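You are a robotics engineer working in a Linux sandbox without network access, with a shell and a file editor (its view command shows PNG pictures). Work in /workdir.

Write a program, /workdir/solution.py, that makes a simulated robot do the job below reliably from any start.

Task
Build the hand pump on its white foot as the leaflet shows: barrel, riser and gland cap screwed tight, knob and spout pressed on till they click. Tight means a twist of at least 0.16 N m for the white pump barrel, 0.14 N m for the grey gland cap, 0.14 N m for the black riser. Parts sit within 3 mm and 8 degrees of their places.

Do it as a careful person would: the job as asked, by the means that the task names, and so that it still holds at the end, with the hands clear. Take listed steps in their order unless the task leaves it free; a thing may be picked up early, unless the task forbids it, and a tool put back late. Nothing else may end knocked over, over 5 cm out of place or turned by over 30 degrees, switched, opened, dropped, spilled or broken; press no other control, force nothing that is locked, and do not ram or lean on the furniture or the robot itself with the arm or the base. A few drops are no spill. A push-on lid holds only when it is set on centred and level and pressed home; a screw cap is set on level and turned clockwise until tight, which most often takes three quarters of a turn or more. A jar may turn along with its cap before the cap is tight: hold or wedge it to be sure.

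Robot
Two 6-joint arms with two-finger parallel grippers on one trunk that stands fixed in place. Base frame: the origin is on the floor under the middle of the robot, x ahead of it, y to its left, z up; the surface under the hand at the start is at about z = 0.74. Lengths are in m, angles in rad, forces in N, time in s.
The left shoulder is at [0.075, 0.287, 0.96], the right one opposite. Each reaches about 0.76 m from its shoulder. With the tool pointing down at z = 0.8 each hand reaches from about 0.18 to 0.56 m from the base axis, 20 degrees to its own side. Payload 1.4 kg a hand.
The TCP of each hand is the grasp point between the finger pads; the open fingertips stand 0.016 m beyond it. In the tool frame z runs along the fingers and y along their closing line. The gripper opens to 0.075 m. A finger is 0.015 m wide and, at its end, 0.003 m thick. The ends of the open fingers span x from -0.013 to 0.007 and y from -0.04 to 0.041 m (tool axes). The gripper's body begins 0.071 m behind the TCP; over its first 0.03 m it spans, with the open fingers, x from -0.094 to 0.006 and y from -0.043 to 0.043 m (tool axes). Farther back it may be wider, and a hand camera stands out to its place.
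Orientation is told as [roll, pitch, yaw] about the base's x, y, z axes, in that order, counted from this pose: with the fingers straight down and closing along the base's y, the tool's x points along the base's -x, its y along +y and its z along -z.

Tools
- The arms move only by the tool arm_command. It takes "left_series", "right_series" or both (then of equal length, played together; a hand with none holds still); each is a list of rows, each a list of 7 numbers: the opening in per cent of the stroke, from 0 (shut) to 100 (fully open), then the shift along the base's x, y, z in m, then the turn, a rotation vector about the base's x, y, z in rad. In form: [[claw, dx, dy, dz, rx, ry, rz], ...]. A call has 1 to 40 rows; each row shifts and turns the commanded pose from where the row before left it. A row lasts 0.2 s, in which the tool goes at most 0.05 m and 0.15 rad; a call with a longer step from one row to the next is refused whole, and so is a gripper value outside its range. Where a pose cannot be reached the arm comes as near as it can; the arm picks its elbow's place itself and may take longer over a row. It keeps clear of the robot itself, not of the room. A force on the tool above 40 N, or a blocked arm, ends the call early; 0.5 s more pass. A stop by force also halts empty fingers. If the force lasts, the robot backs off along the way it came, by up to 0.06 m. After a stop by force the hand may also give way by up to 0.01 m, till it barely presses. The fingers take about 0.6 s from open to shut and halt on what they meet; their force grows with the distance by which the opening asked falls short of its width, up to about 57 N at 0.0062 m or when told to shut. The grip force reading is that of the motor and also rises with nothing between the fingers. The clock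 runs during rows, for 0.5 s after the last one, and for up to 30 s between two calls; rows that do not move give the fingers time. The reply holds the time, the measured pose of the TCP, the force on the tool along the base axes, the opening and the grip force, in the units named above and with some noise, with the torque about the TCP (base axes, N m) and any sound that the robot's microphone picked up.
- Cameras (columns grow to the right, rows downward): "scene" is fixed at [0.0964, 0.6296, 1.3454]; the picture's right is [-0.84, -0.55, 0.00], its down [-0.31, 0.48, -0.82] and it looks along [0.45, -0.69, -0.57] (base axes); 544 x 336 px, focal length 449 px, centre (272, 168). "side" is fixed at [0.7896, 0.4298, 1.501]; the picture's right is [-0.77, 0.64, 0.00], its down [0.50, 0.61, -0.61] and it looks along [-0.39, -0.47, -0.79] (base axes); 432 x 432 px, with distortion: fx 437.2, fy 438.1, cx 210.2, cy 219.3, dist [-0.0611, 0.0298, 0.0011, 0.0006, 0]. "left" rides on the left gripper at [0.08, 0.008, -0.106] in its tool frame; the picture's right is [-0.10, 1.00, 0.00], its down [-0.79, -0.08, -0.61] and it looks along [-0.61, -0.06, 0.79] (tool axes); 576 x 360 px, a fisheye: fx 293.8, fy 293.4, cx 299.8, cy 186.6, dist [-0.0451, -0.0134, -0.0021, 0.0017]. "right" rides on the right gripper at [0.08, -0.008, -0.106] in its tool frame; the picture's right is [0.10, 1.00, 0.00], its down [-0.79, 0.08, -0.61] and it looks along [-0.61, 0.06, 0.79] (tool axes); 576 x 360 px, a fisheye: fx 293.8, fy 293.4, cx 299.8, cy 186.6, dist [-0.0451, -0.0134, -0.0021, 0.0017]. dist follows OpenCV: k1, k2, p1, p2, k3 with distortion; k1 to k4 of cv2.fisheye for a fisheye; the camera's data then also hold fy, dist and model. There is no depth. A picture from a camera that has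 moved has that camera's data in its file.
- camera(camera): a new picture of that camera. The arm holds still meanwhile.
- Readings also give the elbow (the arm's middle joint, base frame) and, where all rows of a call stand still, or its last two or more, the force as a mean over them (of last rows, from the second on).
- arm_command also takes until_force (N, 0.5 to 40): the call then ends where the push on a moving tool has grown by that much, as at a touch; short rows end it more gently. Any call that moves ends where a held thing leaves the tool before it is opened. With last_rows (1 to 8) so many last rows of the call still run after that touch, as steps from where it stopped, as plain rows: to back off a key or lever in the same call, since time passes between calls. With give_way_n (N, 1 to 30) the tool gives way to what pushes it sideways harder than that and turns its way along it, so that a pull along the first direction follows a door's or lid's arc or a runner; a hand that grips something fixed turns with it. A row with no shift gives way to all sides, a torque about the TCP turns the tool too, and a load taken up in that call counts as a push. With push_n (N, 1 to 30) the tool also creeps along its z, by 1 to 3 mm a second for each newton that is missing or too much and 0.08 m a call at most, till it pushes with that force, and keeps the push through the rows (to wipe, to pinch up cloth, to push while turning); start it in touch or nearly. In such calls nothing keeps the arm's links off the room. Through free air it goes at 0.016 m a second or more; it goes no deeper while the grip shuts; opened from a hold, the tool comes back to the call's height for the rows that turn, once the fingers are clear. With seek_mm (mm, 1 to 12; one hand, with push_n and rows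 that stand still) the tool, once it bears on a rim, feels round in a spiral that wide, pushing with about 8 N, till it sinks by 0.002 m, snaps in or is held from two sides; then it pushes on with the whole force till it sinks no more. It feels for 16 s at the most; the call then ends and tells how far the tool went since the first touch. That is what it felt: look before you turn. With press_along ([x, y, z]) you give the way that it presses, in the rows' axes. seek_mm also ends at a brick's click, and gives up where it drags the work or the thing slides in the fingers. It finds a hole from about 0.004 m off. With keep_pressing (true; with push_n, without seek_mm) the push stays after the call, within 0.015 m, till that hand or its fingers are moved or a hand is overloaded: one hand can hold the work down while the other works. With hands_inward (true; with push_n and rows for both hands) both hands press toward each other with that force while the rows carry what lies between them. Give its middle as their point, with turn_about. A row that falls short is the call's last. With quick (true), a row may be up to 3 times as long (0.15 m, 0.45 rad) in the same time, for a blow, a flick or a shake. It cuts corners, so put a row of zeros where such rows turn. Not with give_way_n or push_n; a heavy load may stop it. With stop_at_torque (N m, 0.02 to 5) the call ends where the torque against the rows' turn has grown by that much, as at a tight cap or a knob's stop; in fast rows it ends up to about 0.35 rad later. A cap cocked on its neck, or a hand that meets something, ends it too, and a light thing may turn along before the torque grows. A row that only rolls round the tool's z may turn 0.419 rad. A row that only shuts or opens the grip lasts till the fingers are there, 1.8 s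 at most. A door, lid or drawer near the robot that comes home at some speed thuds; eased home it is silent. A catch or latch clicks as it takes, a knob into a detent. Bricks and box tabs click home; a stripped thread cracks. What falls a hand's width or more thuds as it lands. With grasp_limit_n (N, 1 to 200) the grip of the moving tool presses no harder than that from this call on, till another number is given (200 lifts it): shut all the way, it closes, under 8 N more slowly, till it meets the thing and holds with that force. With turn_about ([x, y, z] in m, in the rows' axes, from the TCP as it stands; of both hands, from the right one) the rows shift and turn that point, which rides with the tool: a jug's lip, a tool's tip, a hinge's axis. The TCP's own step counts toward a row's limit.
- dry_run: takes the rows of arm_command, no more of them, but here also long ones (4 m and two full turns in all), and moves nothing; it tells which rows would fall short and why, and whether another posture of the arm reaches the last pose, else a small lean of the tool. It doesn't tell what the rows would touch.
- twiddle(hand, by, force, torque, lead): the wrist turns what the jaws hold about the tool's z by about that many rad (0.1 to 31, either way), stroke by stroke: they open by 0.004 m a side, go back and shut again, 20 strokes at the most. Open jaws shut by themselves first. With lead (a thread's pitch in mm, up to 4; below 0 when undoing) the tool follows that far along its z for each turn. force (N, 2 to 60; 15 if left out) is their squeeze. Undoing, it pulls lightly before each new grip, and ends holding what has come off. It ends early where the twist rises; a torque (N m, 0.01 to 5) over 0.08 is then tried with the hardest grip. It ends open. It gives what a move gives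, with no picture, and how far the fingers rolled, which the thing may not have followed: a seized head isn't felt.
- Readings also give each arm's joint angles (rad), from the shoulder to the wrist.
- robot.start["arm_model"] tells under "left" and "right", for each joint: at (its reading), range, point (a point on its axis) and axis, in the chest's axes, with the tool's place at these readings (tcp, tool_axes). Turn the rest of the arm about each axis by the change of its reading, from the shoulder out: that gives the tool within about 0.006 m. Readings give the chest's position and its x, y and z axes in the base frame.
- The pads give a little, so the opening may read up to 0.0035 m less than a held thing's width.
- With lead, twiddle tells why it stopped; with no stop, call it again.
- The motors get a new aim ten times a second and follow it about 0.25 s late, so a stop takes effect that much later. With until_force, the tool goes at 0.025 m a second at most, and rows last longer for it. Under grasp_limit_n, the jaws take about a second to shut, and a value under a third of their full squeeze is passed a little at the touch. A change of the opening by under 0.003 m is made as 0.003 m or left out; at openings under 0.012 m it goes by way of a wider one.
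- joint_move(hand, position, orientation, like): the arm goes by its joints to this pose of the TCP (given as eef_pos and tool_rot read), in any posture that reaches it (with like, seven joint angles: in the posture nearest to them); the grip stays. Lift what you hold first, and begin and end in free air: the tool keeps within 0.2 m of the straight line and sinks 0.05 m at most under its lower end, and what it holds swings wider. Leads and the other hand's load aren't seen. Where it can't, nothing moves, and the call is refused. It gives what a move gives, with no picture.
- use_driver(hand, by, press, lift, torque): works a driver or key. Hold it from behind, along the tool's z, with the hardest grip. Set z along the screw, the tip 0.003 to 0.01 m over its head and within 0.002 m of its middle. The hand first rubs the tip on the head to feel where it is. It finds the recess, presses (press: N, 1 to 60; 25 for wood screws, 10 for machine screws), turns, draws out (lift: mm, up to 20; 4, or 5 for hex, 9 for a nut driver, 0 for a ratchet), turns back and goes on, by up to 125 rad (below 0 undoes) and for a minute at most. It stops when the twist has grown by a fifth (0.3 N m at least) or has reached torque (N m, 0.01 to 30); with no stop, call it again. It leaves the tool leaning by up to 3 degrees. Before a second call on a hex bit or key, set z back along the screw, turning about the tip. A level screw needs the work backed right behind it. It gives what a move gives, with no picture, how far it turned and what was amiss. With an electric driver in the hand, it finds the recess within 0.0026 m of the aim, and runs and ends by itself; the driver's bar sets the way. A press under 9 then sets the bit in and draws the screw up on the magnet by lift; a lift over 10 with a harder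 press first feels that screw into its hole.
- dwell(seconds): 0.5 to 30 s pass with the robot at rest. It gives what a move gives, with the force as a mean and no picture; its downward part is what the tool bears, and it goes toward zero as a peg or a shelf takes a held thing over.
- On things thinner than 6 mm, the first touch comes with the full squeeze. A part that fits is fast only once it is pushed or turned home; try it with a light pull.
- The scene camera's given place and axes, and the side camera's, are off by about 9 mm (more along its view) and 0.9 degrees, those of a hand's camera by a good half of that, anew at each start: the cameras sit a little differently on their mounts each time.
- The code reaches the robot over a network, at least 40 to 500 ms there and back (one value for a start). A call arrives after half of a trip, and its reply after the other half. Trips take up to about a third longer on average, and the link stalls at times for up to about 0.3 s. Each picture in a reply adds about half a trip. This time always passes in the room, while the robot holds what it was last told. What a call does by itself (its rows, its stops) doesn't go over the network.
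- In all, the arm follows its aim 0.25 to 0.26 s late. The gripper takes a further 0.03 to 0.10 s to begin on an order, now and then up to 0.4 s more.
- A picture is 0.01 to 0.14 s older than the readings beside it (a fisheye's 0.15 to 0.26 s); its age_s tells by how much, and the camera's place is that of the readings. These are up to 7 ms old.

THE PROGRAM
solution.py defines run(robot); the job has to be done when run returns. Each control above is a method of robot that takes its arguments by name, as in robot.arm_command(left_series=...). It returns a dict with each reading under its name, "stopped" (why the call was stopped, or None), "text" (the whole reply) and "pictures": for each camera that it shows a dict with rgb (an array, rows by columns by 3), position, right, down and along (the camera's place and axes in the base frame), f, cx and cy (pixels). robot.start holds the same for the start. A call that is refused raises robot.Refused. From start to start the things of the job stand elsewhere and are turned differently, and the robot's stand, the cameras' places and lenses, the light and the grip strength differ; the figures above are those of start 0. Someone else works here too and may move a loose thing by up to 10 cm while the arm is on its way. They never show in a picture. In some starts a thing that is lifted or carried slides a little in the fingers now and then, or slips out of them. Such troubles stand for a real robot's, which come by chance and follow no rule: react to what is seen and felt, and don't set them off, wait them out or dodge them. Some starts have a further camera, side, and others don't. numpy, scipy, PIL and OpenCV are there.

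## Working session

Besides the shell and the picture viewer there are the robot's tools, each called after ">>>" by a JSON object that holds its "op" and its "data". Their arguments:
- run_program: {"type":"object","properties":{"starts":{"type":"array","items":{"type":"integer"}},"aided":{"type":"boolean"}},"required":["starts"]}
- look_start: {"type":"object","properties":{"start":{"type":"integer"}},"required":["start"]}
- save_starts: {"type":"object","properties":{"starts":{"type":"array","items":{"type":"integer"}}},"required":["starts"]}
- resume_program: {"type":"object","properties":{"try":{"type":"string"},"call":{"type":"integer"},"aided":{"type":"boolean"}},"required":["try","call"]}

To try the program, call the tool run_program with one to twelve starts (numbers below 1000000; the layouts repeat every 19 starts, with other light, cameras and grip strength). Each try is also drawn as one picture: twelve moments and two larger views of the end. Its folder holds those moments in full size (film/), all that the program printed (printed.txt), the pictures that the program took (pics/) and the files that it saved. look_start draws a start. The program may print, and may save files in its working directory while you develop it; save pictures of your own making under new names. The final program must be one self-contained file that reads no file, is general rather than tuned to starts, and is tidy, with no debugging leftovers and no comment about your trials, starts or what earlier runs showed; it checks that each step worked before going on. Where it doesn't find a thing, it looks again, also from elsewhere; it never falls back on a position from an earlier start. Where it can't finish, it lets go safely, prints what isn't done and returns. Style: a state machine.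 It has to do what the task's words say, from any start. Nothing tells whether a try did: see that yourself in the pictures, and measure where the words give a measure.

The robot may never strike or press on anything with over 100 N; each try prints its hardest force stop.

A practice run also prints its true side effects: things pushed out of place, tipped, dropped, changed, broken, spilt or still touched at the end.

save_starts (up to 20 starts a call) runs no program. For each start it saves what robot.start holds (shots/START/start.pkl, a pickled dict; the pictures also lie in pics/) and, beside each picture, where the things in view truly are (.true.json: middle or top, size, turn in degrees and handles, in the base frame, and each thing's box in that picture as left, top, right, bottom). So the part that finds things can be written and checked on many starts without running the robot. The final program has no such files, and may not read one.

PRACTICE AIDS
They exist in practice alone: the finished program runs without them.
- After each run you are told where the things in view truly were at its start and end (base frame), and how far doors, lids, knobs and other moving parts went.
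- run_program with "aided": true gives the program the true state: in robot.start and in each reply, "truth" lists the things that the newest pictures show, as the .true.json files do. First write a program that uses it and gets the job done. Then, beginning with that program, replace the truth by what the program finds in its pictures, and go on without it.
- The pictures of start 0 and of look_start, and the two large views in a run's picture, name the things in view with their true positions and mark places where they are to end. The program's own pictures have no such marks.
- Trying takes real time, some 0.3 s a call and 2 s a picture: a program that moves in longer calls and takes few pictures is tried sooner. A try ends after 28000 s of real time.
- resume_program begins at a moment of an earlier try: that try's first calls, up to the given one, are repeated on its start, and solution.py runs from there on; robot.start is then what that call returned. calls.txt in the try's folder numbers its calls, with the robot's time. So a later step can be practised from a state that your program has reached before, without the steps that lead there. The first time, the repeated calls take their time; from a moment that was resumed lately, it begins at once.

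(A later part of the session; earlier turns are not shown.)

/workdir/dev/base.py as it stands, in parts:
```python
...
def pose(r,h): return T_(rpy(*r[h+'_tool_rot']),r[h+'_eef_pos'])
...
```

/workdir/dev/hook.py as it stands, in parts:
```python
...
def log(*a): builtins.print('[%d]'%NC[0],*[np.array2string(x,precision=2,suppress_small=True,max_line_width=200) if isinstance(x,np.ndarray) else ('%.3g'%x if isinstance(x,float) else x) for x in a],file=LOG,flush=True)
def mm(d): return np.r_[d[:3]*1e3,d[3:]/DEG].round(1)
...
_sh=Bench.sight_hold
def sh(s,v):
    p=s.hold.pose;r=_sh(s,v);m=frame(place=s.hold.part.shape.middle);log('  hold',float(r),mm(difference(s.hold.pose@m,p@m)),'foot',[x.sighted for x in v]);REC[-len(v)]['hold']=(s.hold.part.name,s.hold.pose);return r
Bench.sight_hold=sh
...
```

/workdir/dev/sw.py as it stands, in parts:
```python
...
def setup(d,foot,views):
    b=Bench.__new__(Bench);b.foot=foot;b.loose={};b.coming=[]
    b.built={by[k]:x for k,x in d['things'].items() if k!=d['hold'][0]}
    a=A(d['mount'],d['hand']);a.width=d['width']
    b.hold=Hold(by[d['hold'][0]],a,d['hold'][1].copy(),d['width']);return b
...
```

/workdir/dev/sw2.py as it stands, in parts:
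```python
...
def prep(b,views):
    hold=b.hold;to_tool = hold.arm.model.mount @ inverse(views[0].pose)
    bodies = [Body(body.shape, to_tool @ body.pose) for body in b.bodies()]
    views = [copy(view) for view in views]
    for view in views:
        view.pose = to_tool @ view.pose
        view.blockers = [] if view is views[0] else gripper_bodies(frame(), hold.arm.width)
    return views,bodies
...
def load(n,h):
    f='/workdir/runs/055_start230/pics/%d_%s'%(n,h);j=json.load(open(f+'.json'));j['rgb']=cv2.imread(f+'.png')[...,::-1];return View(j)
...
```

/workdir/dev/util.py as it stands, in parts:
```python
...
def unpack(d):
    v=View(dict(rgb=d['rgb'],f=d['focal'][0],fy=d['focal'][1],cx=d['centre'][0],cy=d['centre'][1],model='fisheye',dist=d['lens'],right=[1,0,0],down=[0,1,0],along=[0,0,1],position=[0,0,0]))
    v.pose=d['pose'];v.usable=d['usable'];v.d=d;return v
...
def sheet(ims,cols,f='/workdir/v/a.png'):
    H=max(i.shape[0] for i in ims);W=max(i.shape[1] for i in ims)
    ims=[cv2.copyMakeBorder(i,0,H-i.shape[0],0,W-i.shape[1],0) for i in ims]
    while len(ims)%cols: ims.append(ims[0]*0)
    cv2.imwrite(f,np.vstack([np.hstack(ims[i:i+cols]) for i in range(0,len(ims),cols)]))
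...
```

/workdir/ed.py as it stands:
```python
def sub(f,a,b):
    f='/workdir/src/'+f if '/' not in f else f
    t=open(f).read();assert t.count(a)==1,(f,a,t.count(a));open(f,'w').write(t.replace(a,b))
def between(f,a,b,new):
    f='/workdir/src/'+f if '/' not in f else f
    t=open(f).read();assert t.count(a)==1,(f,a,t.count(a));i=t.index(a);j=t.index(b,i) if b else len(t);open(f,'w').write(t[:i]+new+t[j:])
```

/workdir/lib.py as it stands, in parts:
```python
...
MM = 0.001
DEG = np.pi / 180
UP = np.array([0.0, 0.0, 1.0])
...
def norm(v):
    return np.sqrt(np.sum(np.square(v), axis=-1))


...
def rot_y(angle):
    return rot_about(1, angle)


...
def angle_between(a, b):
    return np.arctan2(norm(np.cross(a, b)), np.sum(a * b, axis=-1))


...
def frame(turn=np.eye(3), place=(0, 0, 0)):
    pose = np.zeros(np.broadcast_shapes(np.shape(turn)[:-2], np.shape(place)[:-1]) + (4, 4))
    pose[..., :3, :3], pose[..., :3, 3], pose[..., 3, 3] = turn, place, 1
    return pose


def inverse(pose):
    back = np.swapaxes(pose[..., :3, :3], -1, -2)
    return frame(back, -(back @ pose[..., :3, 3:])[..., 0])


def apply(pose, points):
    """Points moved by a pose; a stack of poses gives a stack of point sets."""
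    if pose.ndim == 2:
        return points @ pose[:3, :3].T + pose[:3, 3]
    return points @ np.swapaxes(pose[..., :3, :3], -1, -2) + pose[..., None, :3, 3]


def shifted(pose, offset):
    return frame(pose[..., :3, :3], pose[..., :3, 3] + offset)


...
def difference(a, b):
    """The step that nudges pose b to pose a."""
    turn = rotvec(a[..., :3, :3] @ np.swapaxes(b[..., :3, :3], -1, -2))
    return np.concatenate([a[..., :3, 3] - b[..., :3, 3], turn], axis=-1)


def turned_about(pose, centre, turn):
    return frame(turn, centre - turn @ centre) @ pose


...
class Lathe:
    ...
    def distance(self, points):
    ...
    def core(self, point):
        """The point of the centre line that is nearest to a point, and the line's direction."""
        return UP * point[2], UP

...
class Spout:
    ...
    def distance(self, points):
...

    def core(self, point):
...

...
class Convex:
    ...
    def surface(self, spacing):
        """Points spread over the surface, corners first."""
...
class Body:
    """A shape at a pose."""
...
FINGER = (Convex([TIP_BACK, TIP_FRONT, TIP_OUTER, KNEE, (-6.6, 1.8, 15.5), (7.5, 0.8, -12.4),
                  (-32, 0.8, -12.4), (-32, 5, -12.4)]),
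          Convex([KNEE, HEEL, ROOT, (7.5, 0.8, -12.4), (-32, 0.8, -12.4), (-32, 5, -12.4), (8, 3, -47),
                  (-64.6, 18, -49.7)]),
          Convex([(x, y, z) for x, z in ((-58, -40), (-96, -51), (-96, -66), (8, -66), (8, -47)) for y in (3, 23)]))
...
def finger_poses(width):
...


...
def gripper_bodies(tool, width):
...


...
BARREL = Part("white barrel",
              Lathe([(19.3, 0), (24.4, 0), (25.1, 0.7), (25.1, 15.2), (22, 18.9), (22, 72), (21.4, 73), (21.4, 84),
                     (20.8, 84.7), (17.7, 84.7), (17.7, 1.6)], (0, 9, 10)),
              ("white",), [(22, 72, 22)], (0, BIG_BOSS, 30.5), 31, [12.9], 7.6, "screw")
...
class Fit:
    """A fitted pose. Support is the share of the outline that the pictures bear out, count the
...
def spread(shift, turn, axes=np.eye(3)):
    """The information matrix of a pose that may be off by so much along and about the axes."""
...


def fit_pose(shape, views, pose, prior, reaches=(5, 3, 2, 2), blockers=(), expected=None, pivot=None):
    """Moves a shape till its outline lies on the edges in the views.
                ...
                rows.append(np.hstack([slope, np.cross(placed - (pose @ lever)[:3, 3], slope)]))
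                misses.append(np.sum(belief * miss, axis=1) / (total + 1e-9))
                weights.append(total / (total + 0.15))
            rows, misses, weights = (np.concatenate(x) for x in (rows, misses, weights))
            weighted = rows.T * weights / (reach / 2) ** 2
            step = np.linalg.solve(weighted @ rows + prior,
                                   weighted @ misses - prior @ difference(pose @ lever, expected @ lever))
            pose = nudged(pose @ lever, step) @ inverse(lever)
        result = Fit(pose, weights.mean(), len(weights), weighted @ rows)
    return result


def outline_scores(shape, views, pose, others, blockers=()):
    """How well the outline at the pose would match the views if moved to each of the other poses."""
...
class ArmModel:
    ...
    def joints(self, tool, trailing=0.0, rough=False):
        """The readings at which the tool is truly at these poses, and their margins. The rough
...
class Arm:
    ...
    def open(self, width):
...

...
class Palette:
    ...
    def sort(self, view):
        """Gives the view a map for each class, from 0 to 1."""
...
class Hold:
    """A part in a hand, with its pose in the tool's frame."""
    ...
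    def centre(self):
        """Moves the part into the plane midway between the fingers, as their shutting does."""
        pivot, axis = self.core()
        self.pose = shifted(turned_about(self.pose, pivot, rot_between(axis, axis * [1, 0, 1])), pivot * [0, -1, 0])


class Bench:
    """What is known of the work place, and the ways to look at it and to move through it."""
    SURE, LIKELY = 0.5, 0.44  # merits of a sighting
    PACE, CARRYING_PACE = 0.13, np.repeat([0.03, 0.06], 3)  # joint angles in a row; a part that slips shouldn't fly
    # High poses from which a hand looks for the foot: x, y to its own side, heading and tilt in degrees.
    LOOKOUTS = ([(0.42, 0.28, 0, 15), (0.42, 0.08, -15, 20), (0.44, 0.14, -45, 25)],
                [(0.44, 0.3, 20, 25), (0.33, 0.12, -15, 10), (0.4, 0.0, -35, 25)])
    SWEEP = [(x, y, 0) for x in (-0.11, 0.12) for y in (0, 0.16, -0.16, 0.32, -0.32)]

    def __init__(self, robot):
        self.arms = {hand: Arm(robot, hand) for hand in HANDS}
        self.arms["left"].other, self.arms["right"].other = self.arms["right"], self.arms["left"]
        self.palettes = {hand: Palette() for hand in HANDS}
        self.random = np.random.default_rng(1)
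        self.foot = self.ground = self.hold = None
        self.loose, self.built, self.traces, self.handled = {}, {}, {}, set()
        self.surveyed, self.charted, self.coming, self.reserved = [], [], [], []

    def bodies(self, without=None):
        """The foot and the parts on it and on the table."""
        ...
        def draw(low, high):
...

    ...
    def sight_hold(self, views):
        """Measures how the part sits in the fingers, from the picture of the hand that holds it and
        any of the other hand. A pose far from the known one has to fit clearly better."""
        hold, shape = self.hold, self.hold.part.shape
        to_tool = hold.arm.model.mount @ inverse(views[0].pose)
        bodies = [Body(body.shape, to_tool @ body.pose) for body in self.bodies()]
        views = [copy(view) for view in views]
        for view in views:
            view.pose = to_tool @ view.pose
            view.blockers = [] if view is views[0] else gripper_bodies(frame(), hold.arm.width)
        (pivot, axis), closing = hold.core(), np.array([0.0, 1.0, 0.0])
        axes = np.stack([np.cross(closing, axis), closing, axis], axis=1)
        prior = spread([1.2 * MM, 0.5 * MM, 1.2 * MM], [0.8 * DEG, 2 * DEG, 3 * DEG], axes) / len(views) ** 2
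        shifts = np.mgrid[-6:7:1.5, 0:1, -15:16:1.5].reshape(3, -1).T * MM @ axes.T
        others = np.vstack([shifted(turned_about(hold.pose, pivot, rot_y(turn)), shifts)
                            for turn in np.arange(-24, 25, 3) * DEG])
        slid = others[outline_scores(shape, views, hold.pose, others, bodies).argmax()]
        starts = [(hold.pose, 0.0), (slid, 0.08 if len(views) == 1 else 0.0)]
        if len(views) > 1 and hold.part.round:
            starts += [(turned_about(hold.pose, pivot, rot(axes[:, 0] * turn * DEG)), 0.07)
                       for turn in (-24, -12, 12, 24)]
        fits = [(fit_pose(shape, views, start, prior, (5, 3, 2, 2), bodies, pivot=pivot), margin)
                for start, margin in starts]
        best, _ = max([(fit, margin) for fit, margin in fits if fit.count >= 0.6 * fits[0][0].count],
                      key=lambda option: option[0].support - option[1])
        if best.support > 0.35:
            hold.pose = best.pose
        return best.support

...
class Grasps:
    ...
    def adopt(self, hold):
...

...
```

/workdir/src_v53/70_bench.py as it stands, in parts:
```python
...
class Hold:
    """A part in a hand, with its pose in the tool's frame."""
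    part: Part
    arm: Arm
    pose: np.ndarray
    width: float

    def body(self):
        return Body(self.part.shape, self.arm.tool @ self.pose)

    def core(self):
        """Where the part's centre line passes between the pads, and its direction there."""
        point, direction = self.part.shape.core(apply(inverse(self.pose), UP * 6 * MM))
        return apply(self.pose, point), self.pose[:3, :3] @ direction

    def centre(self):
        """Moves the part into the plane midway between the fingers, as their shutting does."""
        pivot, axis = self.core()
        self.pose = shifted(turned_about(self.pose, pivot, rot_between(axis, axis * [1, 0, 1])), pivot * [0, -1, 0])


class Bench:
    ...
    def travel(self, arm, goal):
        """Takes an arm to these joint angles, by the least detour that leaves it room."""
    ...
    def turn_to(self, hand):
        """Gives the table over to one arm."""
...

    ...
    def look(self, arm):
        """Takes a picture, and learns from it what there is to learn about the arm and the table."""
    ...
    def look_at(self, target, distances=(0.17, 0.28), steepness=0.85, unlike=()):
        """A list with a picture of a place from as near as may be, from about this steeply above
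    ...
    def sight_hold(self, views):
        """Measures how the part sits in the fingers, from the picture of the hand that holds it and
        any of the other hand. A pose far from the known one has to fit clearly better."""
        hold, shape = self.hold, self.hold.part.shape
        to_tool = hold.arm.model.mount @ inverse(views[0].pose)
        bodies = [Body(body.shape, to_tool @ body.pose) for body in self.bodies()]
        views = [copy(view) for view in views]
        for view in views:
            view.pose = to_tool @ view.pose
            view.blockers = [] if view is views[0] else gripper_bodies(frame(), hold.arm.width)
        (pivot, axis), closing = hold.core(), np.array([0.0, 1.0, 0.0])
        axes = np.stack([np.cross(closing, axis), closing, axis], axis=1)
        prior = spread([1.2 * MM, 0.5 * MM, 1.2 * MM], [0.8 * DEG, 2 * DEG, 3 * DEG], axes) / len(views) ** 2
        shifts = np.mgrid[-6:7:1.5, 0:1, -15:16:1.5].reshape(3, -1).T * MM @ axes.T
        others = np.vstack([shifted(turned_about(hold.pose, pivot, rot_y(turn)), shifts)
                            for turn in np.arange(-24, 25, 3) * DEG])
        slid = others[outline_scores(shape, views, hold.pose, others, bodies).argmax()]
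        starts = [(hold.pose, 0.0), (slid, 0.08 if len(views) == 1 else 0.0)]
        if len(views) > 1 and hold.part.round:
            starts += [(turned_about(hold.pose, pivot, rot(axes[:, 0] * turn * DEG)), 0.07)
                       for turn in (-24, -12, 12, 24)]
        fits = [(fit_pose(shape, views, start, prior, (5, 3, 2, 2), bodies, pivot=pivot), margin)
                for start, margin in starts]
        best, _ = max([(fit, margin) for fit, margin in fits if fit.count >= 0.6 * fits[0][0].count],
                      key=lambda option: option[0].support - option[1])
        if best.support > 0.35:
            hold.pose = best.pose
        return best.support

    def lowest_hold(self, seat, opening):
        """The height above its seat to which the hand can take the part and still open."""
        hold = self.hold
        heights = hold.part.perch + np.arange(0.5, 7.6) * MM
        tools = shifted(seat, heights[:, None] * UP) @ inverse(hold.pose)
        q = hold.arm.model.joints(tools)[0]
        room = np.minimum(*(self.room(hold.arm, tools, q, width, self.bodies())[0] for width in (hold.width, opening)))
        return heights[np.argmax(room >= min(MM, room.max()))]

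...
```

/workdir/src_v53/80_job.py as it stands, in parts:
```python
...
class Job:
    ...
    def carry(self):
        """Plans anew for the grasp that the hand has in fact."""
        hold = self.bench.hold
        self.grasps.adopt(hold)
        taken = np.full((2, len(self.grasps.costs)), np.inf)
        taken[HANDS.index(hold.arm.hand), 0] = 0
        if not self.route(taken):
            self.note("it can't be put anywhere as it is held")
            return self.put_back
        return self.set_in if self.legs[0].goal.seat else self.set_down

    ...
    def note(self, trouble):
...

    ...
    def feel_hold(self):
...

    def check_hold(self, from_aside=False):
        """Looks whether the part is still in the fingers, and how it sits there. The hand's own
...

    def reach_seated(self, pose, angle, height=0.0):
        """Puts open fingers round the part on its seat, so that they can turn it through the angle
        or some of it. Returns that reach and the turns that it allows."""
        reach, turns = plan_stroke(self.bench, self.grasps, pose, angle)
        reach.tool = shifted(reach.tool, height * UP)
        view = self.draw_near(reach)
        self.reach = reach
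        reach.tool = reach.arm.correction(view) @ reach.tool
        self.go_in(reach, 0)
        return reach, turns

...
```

View /workdir/v/a.png

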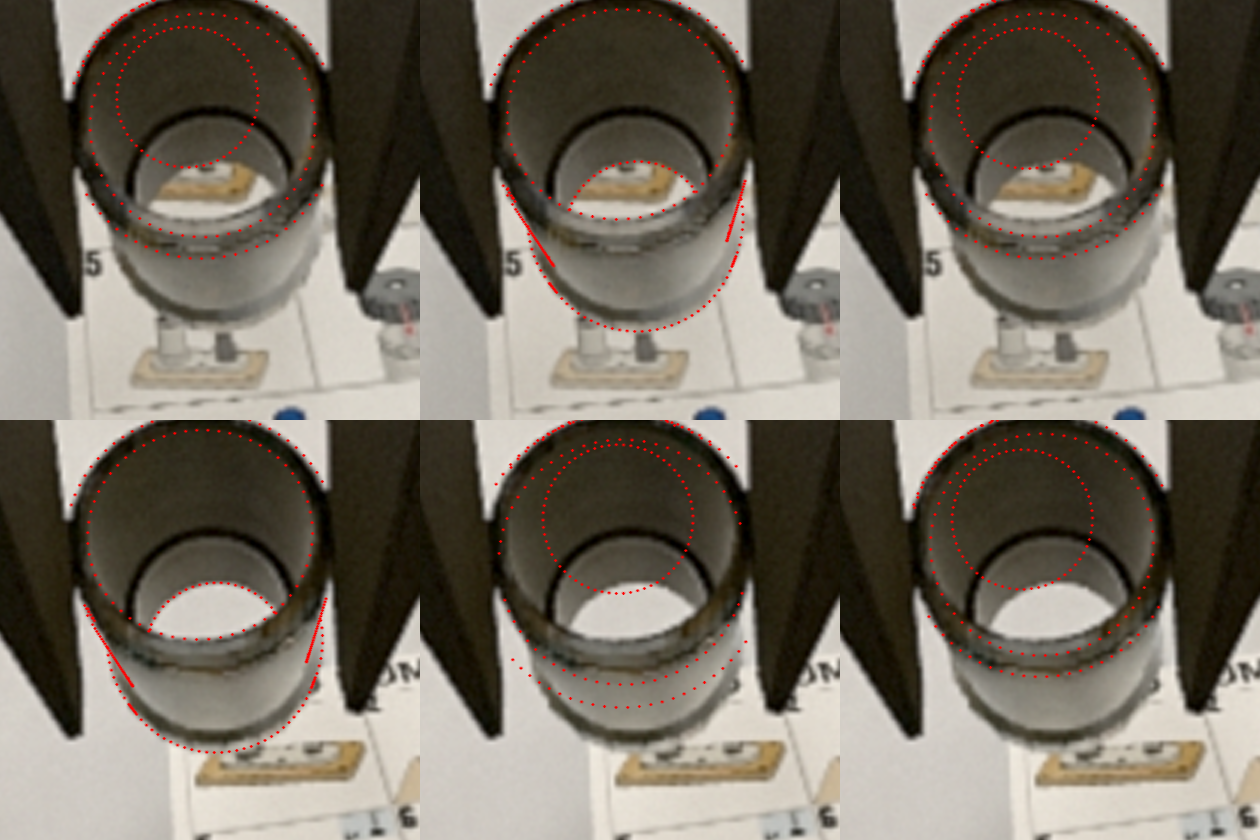

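```bash
cd /workdir && grep -n -B2 -A32 "^FINGER = " src/25_models.py | cut -c1-170; grep -n -A8 "^def shifted\|^def turned_about\|^def difference" src/10_geometry.py; cat ed.py; grep -n "check_hold\|sight_hold\|\.hover(" src/*.py | cut -c1-160
```

```text
50-TIP_BACK, TIP_FRONT, TIP_OUTER = (-6.6, -0.3, 16.4), (6.3, -0.2, 16.2), (7.2, 1.8, 15.5)
51-KNEE, HEEL, ROOT = (7.8, 6.4, -12.4), (-64.6, 2.6, -49.7), (8.1, 20.5, -47.0)
52:FINGER = (Convex([TIP_BACK, TIP_FRONT, TIP_OUTER, KNEE, (-6.6, 1.8, 15.5), (7.5, 0.8, -12.4),
53-                  (-32, 0.8, -12.4), (-32, 5, -12.4)]),
54-          Convex([KNEE, HEEL, ROOT, (7.5, 0.8, -12.4), (-32, 0.8, -12.4), (-32, 5, -12.4), (8, 3, -47),
55-                  (-64.6, 18, -49.7)]),
56-          Convex([(x, y, z) for x, z in ((-58, -40), (-96, -51), (-96, -66), (8, -66), (8, -47)) for y in (3, 23)]))
57-PALM = box((-96, 8), (-44, 44), (-90, -62))
58-MOTOR = box((-78, -10), (-34, 34), (-200, -90))
59-CAMERA_CASE = Convex([(x, y, z) for x, z in ((91, -97), (69, -114), (107, -119), (86, -135)) for y in (-22, 22)])
60-CAMERA_BAR = box((-10, 75), (-16, 16), (-128, -116))
61-GRIPPER_BODY = (PALM, MOTOR, CAMERA_CASE, CAMERA_BAR)
62-
63-
64-def finger_poses(width):
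65-    return [frame(np.diag([1, s, 1]), (0, s * width / 2, 0)) for s in (1, -1)]
66-
67-
68-def gripper_skin():
69-    """Points on the shut gripper, the way each moves as it opens, and how much each stands for."""
70-    pieces = []
71-    for side in (1, -1):
72-        for piece, spacing, girth in zip(FINGER, (6.5 * MM, 17 * MM, 27 * MM), (0, 3 * MM, 6 * MM)):
73-            pieces += [(*point * [1, side, 1], side / 2, girth) for point in piece.surface(spacing)]
74-    for piece in GRIPPER_BODY:
75-        pieces += [(*point, 0, 8 * MM) for point in piece.surface(30 * MM)]
76-    pieces = np.array(pieces)
77-    return pieces[:, :3], pieces[:, 3:4] * [0, 1, 0], pieces[:, 4]
78-
79-
80-def gripper_points(tools, widths):
81-    return apply(tools, SKIN + SKIN_OPENS * np.asarray(widths)[..., None, None])
82-
83-
84-def gripper_distance(points, widths):
104:def shifted(pose, offset):
105-    return frame(pose[..., :3, :3], pose[..., :3, 3] + offset)
106-
107-
108-def twist(step):
109-    return frame(rot(step[..., 3:]), step[..., :3])
110-
111-
112-def nudged(pose, step):
--
117:def difference(a, b):
118-    """The step that nudges pose b to pose a."""
119-    turn = rotvec(a[..., :3, :3] @ np.swapaxes(b[..., :3, :3], -1, -2))
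120-    return np.concatenate([a[..., :3, 3] - b[..., :3, 3], turn], axis=-1)
121-
122-
123:def turned_about(pose, centre, turn):
124-    return frame(turn, centre - turn @ centre) @ pose
125-
126-
127-def tilted_tool(place, heading, tilt):
128-    """A tool pose whose fingers lean from straight down toward the heading."""
129-    return frame(rot_z(heading) @ rot_y(-np.asarray(tilt)) @ TOOL_DOWN, place)
130-
131-
def sub(f,a,b):
    f='/workdir/src/'+f if '/' not in f else f
    t=open(f).read();assert t.count(a)==1,(f,a,t.count(a));open(f,'w').write(t.replace(a,b))
def between(f,a,b,new):
    f='/workdir/src/'+f if '/' not in f else f
    t=open(f).read();assert t.count(a)==1,(f,a,t.count(a));i=t.index(a);j=t.index(b,i) if b else len(t);open(f,'w').write(t[:i]+new+t[j:])
src/70_bench.py:330:    def sight_hold(self, views):
src/80_job.py:119:        self.check_hold()
src/80_job.py:140:        view = self.hover(shifted(pose, 30 * MM * UP))
src/80_job.py:171:        view = self.hover(shifted(seat, (part.entry + 18 * MM) * UP), from_aside=wary)
src/80_job.py:321:                self.check_hold()
src/80_job.py:397:    def check_hold(self, from_aside=False):
src/80_job.py:406:        bench.sight_hold(views)
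src/80_job.py:415:        view = self.check_hold(from_aside)
```

```bash
cd /workdir && cat > e.py <<'EOF'
from ed import *
sub('70_bench.py','''pivot * [0, -1, 0])

''','''pivot * [0, -1, 0])

    def slid_from(self, pose):
        slide = difference(self.pose, pose)
        return norm(slide[:3]) > 3.5 * MM or norm(slide[3:]) > 4 * DEG

    def guesses(self, views, bodies):
        """Of all the poses to which the part may have slid and swung between the pads, those that
        match the views best."""
        shape, pivot, found = self.part.shape, self.core()[0], []
        pads = np.vstack([apply(pose, FINGER[0].surface(4 * MM)) for pose in finger_poses(self.width)])
        shifts = np.mgrid[-8:9:1.6, 0:1, -8:9:1.6].reshape(3, -1).T * MM
        for turn, x, z in product(np.arange(-120, 121, 15) * DEG, *[np.arange(-48, 49, 16) * MM] * 2):
            body = Body(shape, shifted(turned_about(self.pose, pivot, rot_y(turn)), (x, 0, z)))
            if abs(body.distance(pads).min()) < 4 * MM:
                others = np.vstack([shifted(turned_about(body.pose, body.middle, rot_y(fine)), shifts)
                                    for fine in np.arange(-6, 7, 3) * DEG])
                scores = outline_scores(shape, views, body.pose, others, bodies)
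                found.append((scores.max(), others[scores.argmax()]))
        return [pose for _, pose in sorted(found, key=lambda guess: -guess[0])[:10]]

''')
sub('70_bench.py','def sight_hold(self, views):','def sight_hold(self, views, widely=False):')
sub('70_bench.py','''                       for turn in (-24, -12, 12, 24)]
''','''                       for turn in (-24, -12, 12, 24)]
        if widely:
            starts += [(guess, 0.1) for guess in hold.guesses(views, bodies)]
''')
EOF
python e.py && python build.py && cat > dev/sw4.py <<'EOF'
from sw2 import *
import lib
foot,REC,built=pickle.load(open('/workdir/runs/056_start230/log.pkl','rb'))
d=[d for d in REC if d['n']==139][0];ims=[]
v=load(186,'left');v.usable=d['usable'];b=setup(d,foot,[v]);b.built={};b.sight_hold([v]);P=b.hold.pose
v=load(189,'left');v.usable=d['usable'];vs,bodies=prep(b,[v])
TRUE=fit_pose(BARREL.shape,vs,shifted(frame(rot_y(156*DEG))@frame(place=(0,0,-.075)),np.array([-22.5,-1.5,7.5])*MM),spread(2*MM,4*DEG),(5,3,2,2),bodies).pose
dr=[d for d in REC if d['hand']=='right' and d['width']>.07][-1]
rng=np.random.default_rng(0)
for n,m in ((189,191),(194,196),(200,202),(205,208),(211,213)):
    v=load(n,'left');v.usable=d['usable'];w=load(m,'right');w.usable=dr['usable']
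    # place the aside view by the barrel itself, then add a typical error
    T=v.pose@inverse(d['mount'])@TRUE;sh=np.mgrid[-30:31:2,-30:31:2,-30:31:2].reshape(3,-1).T*MM
    o=shifted(T,sh);sc=outline_scores(BARREL.shape,[w],T,o,gripper_bodies(v.pose@inverse(d['mount']),d['width']));T2=o[sc.argmax()]
    f=fit_pose(BARREL.shape,[w],T2,spread(4*MM,4*DEG),(7,5,3,2,2),gripper_bodies(T2@inverse(TRUE),d['width']))
    w.pose=shifted(T@inverse(f.pose)@w.pose,rng.normal(0,.8*MM,3))
    for widely in (False,True):
        b=setup(d,foot,[v]);b.built={};b.foot=shifted(foot,-UP);b.hold.pose=P;t=time.time();s=b.sight_hold([v,w],widely)
        e=difference(b.hold.pose@frame(place=BARREL.shape.middle),TRUE@frame(place=BARREL.shape.middle))
        print(n,'aside %.2f'%f.support,widely,'%.2f'%s,(e[:3]*1e3).round(0),round(angle_between(b.hold.pose[:3,2],TRUE[:3,2])/DEG),'%.1fs'%(time.time()-t))
    vs,_=prep(b,[v,w]);ims+=[draw(x,[Body(BARREL.shape,b.hold.pose)],1.5,apply(b.hold.pose,BARREL.shape.middle),100) for x in vs]
sheet(ims,4)
EOF
cd dev && python sw4.py | cut -c1-400
```

```text
189 aside 0.65 False 0.52 [ 47.   2. -27.] 101 0.4s
189 aside 0.65 True 0.52 [ 47.   2. -27.] 101 9.3s
194 aside 0.58 False 0.43 [ 45.   2. -24.] 100 0.4s
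194 aside 0.58 True 0.64 [-0.  0.  0.] 0 10.4s
200 aside 0.71 False 0.35 [ 41.   1. -20.] 101 0.5s
200 aside 0.71 True 0.69 [-0.  0.  0.] 0 10.8s
205 aside 0.69 False 0.21 [ 42.   2. -29.] 84 0.4s
205 aside 0.69 True 0.70 [ 0.  0. -0.] 0 9.7s
211 aside 0.63 False 0.20 [ 42.   2. -29.] 84 0.4s
211 aside 0.63 True 0.67 [ 1. -0. -1.] 0 9.9s
```

View /workdir/v/a.png

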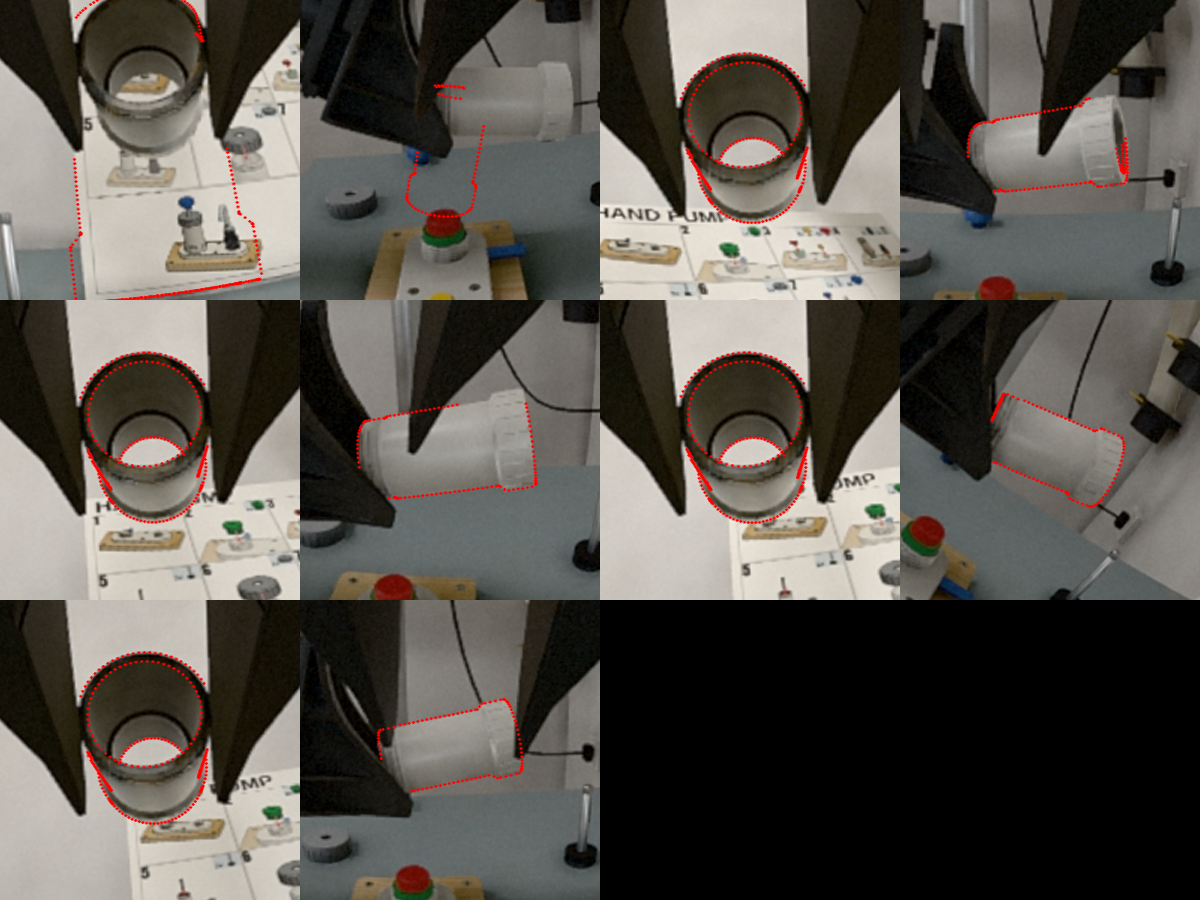

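```bash
cd /workdir && cat > dev/sw5.py <<'EOF'
from sw2 import *
half=int(sys.argv[1]);rng=np.random.default_rng(half);seen={};t0=time.time()
files=sorted(glob.glob('/workdir/runs/05[0-3]_*/log.pkl')+glob.glob('/workdir/runs/04[89]_*/log.pkl'))[half::2]
for f in files:
    foot,REC,built=pickle.load(open(f,'rb'))
    for d,e in zip(REC,REC[1:]):
        if not(d['hold'] and e['hold'] and d['hand']!=e['hand'] and d['width']<.06 and e['n']-d['n']<5): continue
        if e['width']<.06: continue
        name=d['hold'][0];seen[name]=seen.get(name,0)+1
        if seen[name]>(6 if name=='spout' else 5) or time.time()-t0>400: continue
        b=setup(d,foot,None);views=[unpack(d),unpack(e)];P=b.hold.pose;part=b.hold.part;mid=frame(place=part.shape.middle)
        s=b.sight_hold(views);P=b.hold.pose
        def err(p): return norm(difference(p@mid,P@mid)[:3])*1e3,angle_between(p[:3,2],P[:3,2])/DEG
        b.hold.pose=shifted(turned_about(P,b.hold.core()[0],rot_y(rng.choice([-1,1])*rng.uniform(35,100)*DEG)),rng.uniform(-10,10,3)*[1,0,1]*MM)
        vs,bodies=prep(b,views);G=b.hold.guesses(vs,bodies);pr=spread([1.2*MM,.5*MM,1.2*MM],2*DEG)/4
        F=[fit_pose(part.shape,vs,g,pr,(5,3,2,2),bodies,pivot=np.zeros(3)) for g in G];n0=fit_pose(part.shape,vs,P,pr,(2,),bodies).count
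        good=[x.support for x in F if err(x.pose)[0]<3.5 and err(x.pose)[1]<8];bad=[(round(x.support,2),*np.round(err(x.pose))) for x in F if x.count>.6*n0 and not(err(x.pose)[0]<3.5 and err(x.pose)[1]<8)]
        print(f.split('/')[-2],d['n'],name.split()[-1],'true %.2f'%s,'found %.2f'%max(good+[0]),'false',[float(x) for x in max(bad+[(0,)])],flush=True)
print(seen)
EOF
cd dev && export OMP_NUM_THREADS=1 OPENBLAS_NUM_THREADS=1; (python sw5.py 0 > /tmp/a0.txt 2>&1 &  python sw5.py 1 > /tmp/a1.txt 2>&1; wait); cat /tmp/a0.txt /tmp/a1.txt | cut -c1-200
```

```text
049_start185 73 strainer true 0.60 found 0.60 false [0.43, 5.0, 37.0]
049_start189 131 valve true 0.75 found 0.75 false [0.71, 3.0, 25.0]
050_start194 379 riser true 0.79 found 0.80 false [0.0]
050_start194 781 spout true 0.58 found 0.58 false [0.49, 4.0, 0.0]
050_start194 786 spout true 0.60 found 0.60 false [0.47, 4.0, 9.0]
051_start196 692 spout true 0.51 found 0.52 false [0.41, 9.0, 5.0]
052_start203 87 strainer true 0.65 found 0.65 false [0.52, 8.0, 77.0]
053_start213 382 riser true 0.78 found 0.79 false [0.0]
053_start213 799 spout true 0.62 found 0.62 false [0.44, 11.0, 14.0]
053_start223 73 strainer true 0.62 found 0.62 false [0.4, 15.0, 14.0]
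053_start223 346 riser true 0.76 found 0.77 false [0.63, 4.0, 10.0]
{'green strainer': 3, 'red inlet valve': 1, 'black riser': 3, 'spout': 4}
048_start183 148 valve true 0.61 found 0.68 false [0.67, 1.0, 10.0]
048_start183 153 valve true 0.62 found 0.70 false [0.52, 21.0, 10.0]
048_start183 555 cap true 0.69 found 0.70 false [0.49, 46.0, 154.0]
048_start185 72 strainer true 0.60 found 0.60 false [0.41, 5.0, 37.0]
049_start204 72 strainer true 0.55 found 0.56 false [0.38, 4.0, 106.0]
049_start204 77 strainer true 0.53 found 0.51 false [0.44, 23.0, 15.0]
051_start197 331 riser true 0.73 found 0.73 false [0.59, 6.0, 14.0]
051_start197 336 riser true 0.76 found 0.75 false [0.6, 28.0, 178.0]
052_start205 533 cap true 0.65 found 0.66 false [0.53, 34.0, 141.0]
052_start207 671 knob true 0.65 found 0.65 false [0.37, 30.0, 14.0]
053_start211 538 cap true 0.65 found 0.65 false [0.46, 32.0, 20.0]
053_start215 701 spout true 0.54 found 0.54 false [0.46, 5.0, 1.0]
053_start215 706 spout true 0.52 found 0.55 false [0.48, 6.0, 2.0]
{'yellow outlet valve': 2, 'grey gland cap': 3, 'green strainer': 3, 'black riser': 2, 'blue knob': 1, 'spout': 2}
```

```bash
cd /workdir && python - <<'EOF'
import re,glob,numpy as np,collections
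C=collections.defaultdict(lambda:np.zeros(6,int));n=0
for f in glob.glob('runs/05[0-3]_*/log.txt'):
    n+=1
    for l in open(f):
        m=re.match(r'\[\d+\] (APPROACH|SET_IN|SET_DOWN|RECOVER) (\w+)',l)
        if m: st,p=m.groups()
        m=re.match(r'\[\d+\]\s+hold (\S+) \[(.*?)\] foot \[(.*)\]',l)
        if m:
            s=float(m[1]);d=np.array(m[2].split(),float);two=',' in m[3];a,b=np.linalg.norm(d[:3]),np.linalg.norm(d[3:])
            C[(st=='APPROACH',p,two)]+=[1,s<.45,s<.5,a>3.5 or b>4,a>5 or b>7,a>8 or b>10]
print(n)
for k in sorted(C): print(k,C[k])
EOF
```

```text
24
(False, 'barrel', False) [32  0  0  0  0  0]
(False, 'barrel', True) [3 0 0 1 0 0]
(False, 'cap', False) [27  0  0  0  0  0]
(False, 'cap', True) [5 0 0 2 1 0]
(False, 'knob', False) [23  0  0  0  0  0]
(False, 'knob', True) [1 0 0 0 0 0]
(False, 'plunger', False) [24  0  0  0  0  0]
(False, 'riser', False) [27  0  0  0  0  0]
(False, 'riser', True) [7 0 0 1 0 0]
(False, 'spout', False) [10  1  2  0  0  0]
(False, 'spout', True) [36  0  0  7  0  0]
(False, 'strainer', False) [23  0  0  1  0  0]
(False, 'strainer', True) [2 0 0 0 0 0]
(False, 'valve', False) [56  3  3  5  5  4]
(False, 'valve', True) [5 0 0 1 0 0]
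(True, 'barrel', False) [34  0  0  4  1  0]
(True, 'cap', False) [24  0  0  0  0  0]
(True, 'knob', False) [24  0  0  0  0  0]
(True, 'plunger', False) [24  0  0  0  0  0]
(True, 'riser', False) [34  0  0 22  9  1]
(True, 'spout', False) [32  2  4  9  0  0]
(True, 'strainer', False) [24  0  0  0  0  0]
(True, 'valve', False) [56  1  1  0  0  0]
```

```bash
cd /workdir && cat > e.py <<'EOF'
from ed import *
sub('70_bench.py','''    """A part in a hand, with its pose in the tool's frame."""
    part: Part
    arm: Arm
    pose: np.ndarray
    width: float
''','''    """A part in a hand, with its pose in the tool's frame, and whether the last look bore that out."""
    part: Part
    arm: Arm
    pose: np.ndarray
    width: float
    seen: bool = True
''')
between('70_bench.py','    def slid_from(self, pose):','    def guesses(','''    def slide_to(self, pose):
        """How far the part is from another pose, as a multiple of what a plan puts up with."""
        slide = difference(self.pose, pose)
        return max(norm(slide[:3]) / (3.5 * MM), norm(slide[3:]) / (4 * DEG))

    def doubts(self, fit):
        return fit.support < 0.47 or self.slide_to(fit.pose) > 1.8

''')
between('70_bench.py','    def sight_hold(self, views, widely=False):','        hold, shape = self.hold, self.hold.part.shape','''    def sight_hold(self, views):
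        """Fits the part in the fingers, to the picture of the hand that holds it and any of the
        other hand. A pose far from the known one has to fit clearly better."""
''')
between('70_bench.py','        if widely:','    def lowest_hold(','''        fits = []

        def best_with(more):
            fits.extend((fit_pose(shape, views, start, prior, (5, 3, 2, 2), bodies, pivot=pivot), margin)
                        for start, margin in more)
            return max([(fit, margin) for fit, margin in fits if fit.count >= 0.6 * fits[0][0].count],
                       key=lambda option: option[0].support - option[1])[0]

        best = best_with(starts)
        if len(views) > 1 and hold.doubts(best):
            best = best_with((guess, 0.06) for guess in hold.guesses(views, bodies))
        return best

''')
between('80_job.py','    def check_hold(self, from_aside=False):','    def reach_seated(','''    def check_hold(self, from_aside=False):
        """Looks whether the part is still in the fingers, and how it sits there. The hand's own
        camera tells little about depth, or about a part that has swung round; the other hand can
        make up for that."""
        bench, hold = self.bench, self.bench.hold
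        self.feel_hold()
        views = [bench.look(hold.arm)]
        fit = None if from_aside else bench.sight_hold(views)
        if from_aside or hold.doubts(fit):
            views += bench.look_at(hold.body().pose[:3, 3], (0.17, 0.32), 0.45, views)
            bench.turn_to(hold.arm.hand)
            fit = bench.sight_hold(views)
        hold.seen = fit.support > 0.35
        if hold.seen:
            hold.pose = fit.pose
        return views[0]

    def hover(self, pose, from_aside=False):
        """Carries the part to this pose. Returns the picture from there, or None if the part sits
        so differently in the fingers that the plan has to be made anew."""
        hold = self.bench.hold
        before = hold.pose
        self.bench.travel(hold.arm, hold.arm.model.joints(pose @ inverse(before))[0])
        view = self.check_hold(from_aside)
        return view if hold.seen and hold.slide_to(before) < 1 else None

''')
sub('80_job.py','''        hold = self.bench.hold
        self.grasps.adopt(hold)
''','''        hold = self.bench.hold
        if not hold.seen:
            self.note("the pictures don't show how it sits in the fingers")
            return self.put_back
        self.grasps.adopt(hold)
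''')
sub('/workdir/dev/hook.py','''    p=s.hold.pose;r=_sh(s,v);m=frame(place=s.hold.part.shape.middle);log('  hold',float(r),mm(difference(s.hold.pose@m,p@m)),'foot',[x.sighted for x in v]);REC[-len(v)]['hold']=(s.hold.part.name,s.hold.pose);return r''',
'''    p=s.hold.pose;r=_sh(s,v);m=frame(place=s.hold.part.shape.middle);log('  hold',float(r.support),mm(difference(r.pose@m,p@m)),'foot',[x.sighted for x in v],'DOUBT'*int(s.hold.doubts(r)));REC[-len(v)]['hold']=(s.hold.part.name,r.pose);return r''')
EOF
python e.py && python build.py && sed -i 's/b.sight_hold(\[v\]);P=b.hold.pose/P=b.sight_hold([v]).pose/; s/for widely in (False,True):/for widely in (True,):/; s/s=b.sight_hold(\[v,w\],widely)/F=b.sight_hold([v,w]);s=F.support;b.hold.pose=F.pose/' dev/sw4.py && cd dev && python sw4.py; cd ..; grep -n -A45 "def sight_hold" src/70_bench.py; grep -n -A14 "def put_back" src/80_job.py; cat dev/sm.py
```

```text
189 aside 0.65 True 0.52 [ 47.   2. -27.] 101 9.4s
194 aside 0.58 True 0.64 [-0.  0.  0.] 0 10.7s
200 aside 0.71 True 0.69 [-0.  0.  0.] 0 10.5s
205 aside 0.69 True 0.70 [ 0.  0. -0.] 0 9.8s
211 aside 0.63 True 0.67 [ 1. -0. -1.] 0 10.0s
354:    def sight_hold(self, views):
355-        """Fits the part in the fingers, to the picture of the hand that holds it and any of the
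356-        other hand. A pose far from the known one has to fit clearly better."""
357-        hold, shape = self.hold, self.hold.part.shape
358-        to_tool = hold.arm.model.mount @ inverse(views[0].pose)
359-        bodies = [Body(body.shape, to_tool @ body.pose) for body in self.bodies()]
360-        views = [copy(view) for view in views]
361-        for view in views:
362-            view.pose = to_tool @ view.pose
363-            view.blockers = [] if view is views[0] else gripper_bodies(frame(), hold.arm.width)
364-        (pivot, axis), closing = hold.core(), np.array([0.0, 1.0, 0.0])
365-        axes = np.stack([np.cross(closing, axis), closing, axis], axis=1)
366-        prior = spread([1.2 * MM, 0.5 * MM, 1.2 * MM], [0.8 * DEG, 2 * DEG, 3 * DEG], axes) / len(views) ** 2
367-        shifts = np.mgrid[-6:7:1.5, 0:1, -15:16:1.5].reshape(3, -1).T * MM @ axes.T
368-        others = np.vstack([shifted(turned_about(hold.pose, pivot, rot_y(turn)), shifts)
369-                            for turn in np.arange(-24, 25, 3) * DEG])
370-        slid = others[outline_scores(shape, views, hold.pose, others, bodies).argmax()]
371-        starts = [(hold.pose, 0.0), (slid, 0.08 if len(views) == 1 else 0.0)]
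372-        if len(views) > 1 and hold.part.round:
373-            starts += [(turned_about(hold.pose, pivot, rot(axes[:, 0] * turn * DEG)), 0.07)
374-                       for turn in (-24, -12, 12, 24)]
375-        fits = []
376-
377-        def best_with(more):
378-            fits.extend((fit_pose(shape, views, start, prior, (5, 3, 2, 2), bodies, pivot=pivot), margin)
379-                        for start, margin in more)
380-            return max([(fit, margin) for fit, margin in fits if fit.count >= 0.6 * fits[0][0].count],
381-                       key=lambda option: option[0].support - option[1])[0]
382-
383-        best = best_with(starts)
384-        if len(views) > 1 and hold.doubts(best):
385-            best = best_with((guess, 0.06) for guess in hold.guesses(views, bodies))
386-        return best
387-
388-    def lowest_hold(self, seat, opening):
389-        """The height above its seat to which the hand can take the part and still open."""
390-        hold = self.hold
391-        heights = hold.part.perch + np.arange(0.5, 7.6) * MM
392-        tools = shifted(seat, heights[:, None] * UP) @ inverse(hold.pose)
393-        q = hold.arm.model.joints(tools)[0]
394-        room = np.minimum(*(self.room(hold.arm, tools, q, width, self.bodies())[0] for width in (hold.width, opening)))
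395-        return heights[np.argmax(room >= min(MM, room.max()))]
396-
397-    def sight_opening(self, view, host):
398-        """How far to the side of its place the top of a built part shows in this view."""
399-        if host is None:
156:    def put_back(self):
157-        """Lowers the part where it was taken, however it sits in the fingers now."""
158-        bench, hold, reach = self.bench, self.bench.hold, self.taken
159-        lowest = apply(reach.tool @ hold.pose, hold.part.skin)[:, 2].min()
160-        tool = shifted(reach.tool, max(0, TABLE_Z - lowest) * UP)
161-        bench.travel(hold.arm, hold.arm.model.joints(shifted(tool, 40 * MM * UP))[0])
162-        hold.arm.straight(tool, free=False)
163-        bench.traces[hold.part] = tool[:3, 3]
164-        self.let_go(reach)
165-        return self.recover
166-
167-    def set_in(self):
168-        """Lines the part up over its seat and lowers it. Where it bears on a rim, it is lifted and
169-        tried again a little to the side."""
170-        bench, hold, part = self.bench, self.bench.hold, self.part
# sm.py run...: short digest of the logs
import sys,glob,re
for r in sys.argv[1:]:
  for f in sorted(glob.glob('/workdir/runs/%s*/log.txt'%r)):
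    o=[];pk=0;st=0;L=open(f).read().split('\n')
    for l in L:
        m=re.match(r'\[(\d+)\] +(.*)',l)
        if not m:
            if l.strip(): o.append('\n   !'+l[:150])
            continue
        n,t=m.groups();t=re.sub(' +',' ',t)
        if t.startswith('in '): pk+=1;continue
        if t.startswith('tw'): st+=1;continue
        if pk and t.split()[0].isupper() and not t.startswith(('STOP','SOUND')): o.append('p%d'%pk);pk=0
        if st and t.split()[0].isupper(): o.append('s%d'%st);st=0
        if t.startswith('foot'): o.append(' '.join(x[1:] for x in t.split()[3:] if x.startswith('0.')))
        elif t.startswith('CK'): o.append('#'+t[3:])
        elif t.startswith(('TROUBLE','NOTE')): o.append('[%s %s]'%(n,t.split(' ',1)[1][:28]))
        elif t.startswith('SET_DOWN'): o.append('dn') if o[-1]!='dn' else 0
        elif t.startswith(('PUT_BACK','SWIVEL')): o.append(t.split()[0].lower())
        elif t.startswith('hunt'): o.append('hunt:'+' '.join(t.split('[')[0].split()[-2:]))
        elif t.startswith('STOP'): o.append('<%s %s>'%(n,t.split('):')[-1][:22].strip())) if 'blocked' not in t else o.append('b')
        elif t.startswith('SOUND'): o.append('*'+t.split()[-1])
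        elif t.startswith(('END','Trace')): o.append(t[:60])
    print(f.split('/')[-2],' '.join(o))
```

```bash
cd /workdir && cat > dev/sw6.py <<'EOF'
from sw2 import *
import lib
lib.Hold.guesses=lambda *a:[]
R={}
for f in sorted(glob.glob('/workdir/runs/05[0-3]_*/log.pkl')+glob.glob('/workdir/runs/04[89]_*/log.pkl')):
    foot,REC,built=pickle.load(open(f,'rb'))
    for d,e in zip(REC,REC[1:]):
        if not(d['hold'] and e['hold'] and d['hand']!=e['hand'] and e['n']-d['n']<5 and e['width']>d['width']+.003): continue
        b=setup(d,foot,None);F=b.sight_hold([unpack(d),unpack(e)]);R.setdefault(d['hold'][0].split()[-1],[]).append((F.support,b.hold.slide_to(F.pose)))
for k,v in R.items(): v=np.array(v);print(k,len(v),np.sort(v[:,0])[:8].round(2),np.median(v[:,0]).round(2),np.sort(v[:,1])[-4:].round(1))
EOF
cd dev && python sw6.py; cd .. && cat > e.py <<'EOF'
from ed import *
sub('30_vision.py','''        result = Fit(pose, weights.mean(), len(weights), weighted @ rows)
''','''        counts = np.array([len(item[1]) for item in found])
        say = np.repeat(np.minimum(1, 80 / counts), counts)  # no view outvotes another by being nearer
        result = Fit(pose, np.average(weights, weights=say), len(weights), weighted @ rows)
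''')
EOF
python e.py && python build.py && cd dev && (python sw6.py > /tmp/a0.txt & python sw4.py; wait; cat /tmp/a0.txt)
```

```text
spout 51 [0.49 0.5  0.51 0.51 0.51 0.51 0.51 0.51] 0.55 [0.2 0.3 0.8 1.6]
valve 10 [0.61 0.62 0.63 0.64 0.67 0.72 0.73 0.74] 0.7 [0.5 0.7 0.9 2.6]
cap 6 [0.62 0.64 0.65 0.65 0.69 0.7 ] 0.65 [0.3 1.4 2.1 2.2]
strainer 6 [0.53 0.55 0.6  0.6  0.62 0.65] 0.6 [0.1 0.2 0.7 0.7]
knob 2 [0.65 0.76] 0.7 [0. 0.]
riser 7 [0.65 0.66 0.73 0.76 0.76 0.78 0.79] 0.76 [0.9 1.1 2.  2.8]
189 aside 0.65 True 0.50 [-5.  1. -2.] 9 9.3s
194 aside 0.58 True 0.63 [-0.  0.  0.] 0 9.9s
200 aside 0.71 True 0.69 [-0.  0.  0.] 0 10.2s
205 aside 0.69 True 0.70 [ 0.  0. -0.] 0 9.2s
211 aside 0.63 True 0.65 [ 1. -0. -1.] 0 8.8s
spout 51 [0.48 0.49 0.5  0.5  0.51 0.51 0.51 0.51] 0.55 [0.2 0.3 0.8 1.6]
valve 10 [0.61 0.62 0.63 0.64 0.67 0.72 0.73 0.74] 0.7 [0.5 0.7 0.9 2.6]
cap 6 [0.61 0.61 0.64 0.64 0.68 0.69] 0.64 [0.3 1.4 2.1 2.2]
strainer 6 [0.53 0.54 0.59 0.6  0.62 0.64] 0.59 [0.1 0.2 0.7 0.7]
knob 2 [0.65 0.76] 0.7 [0. 0.]
riser 7 [0.66 0.66 0.73 0.77 0.77 0.77 0.79] 0.77 [0.9 1.1 2.  2.8]
```

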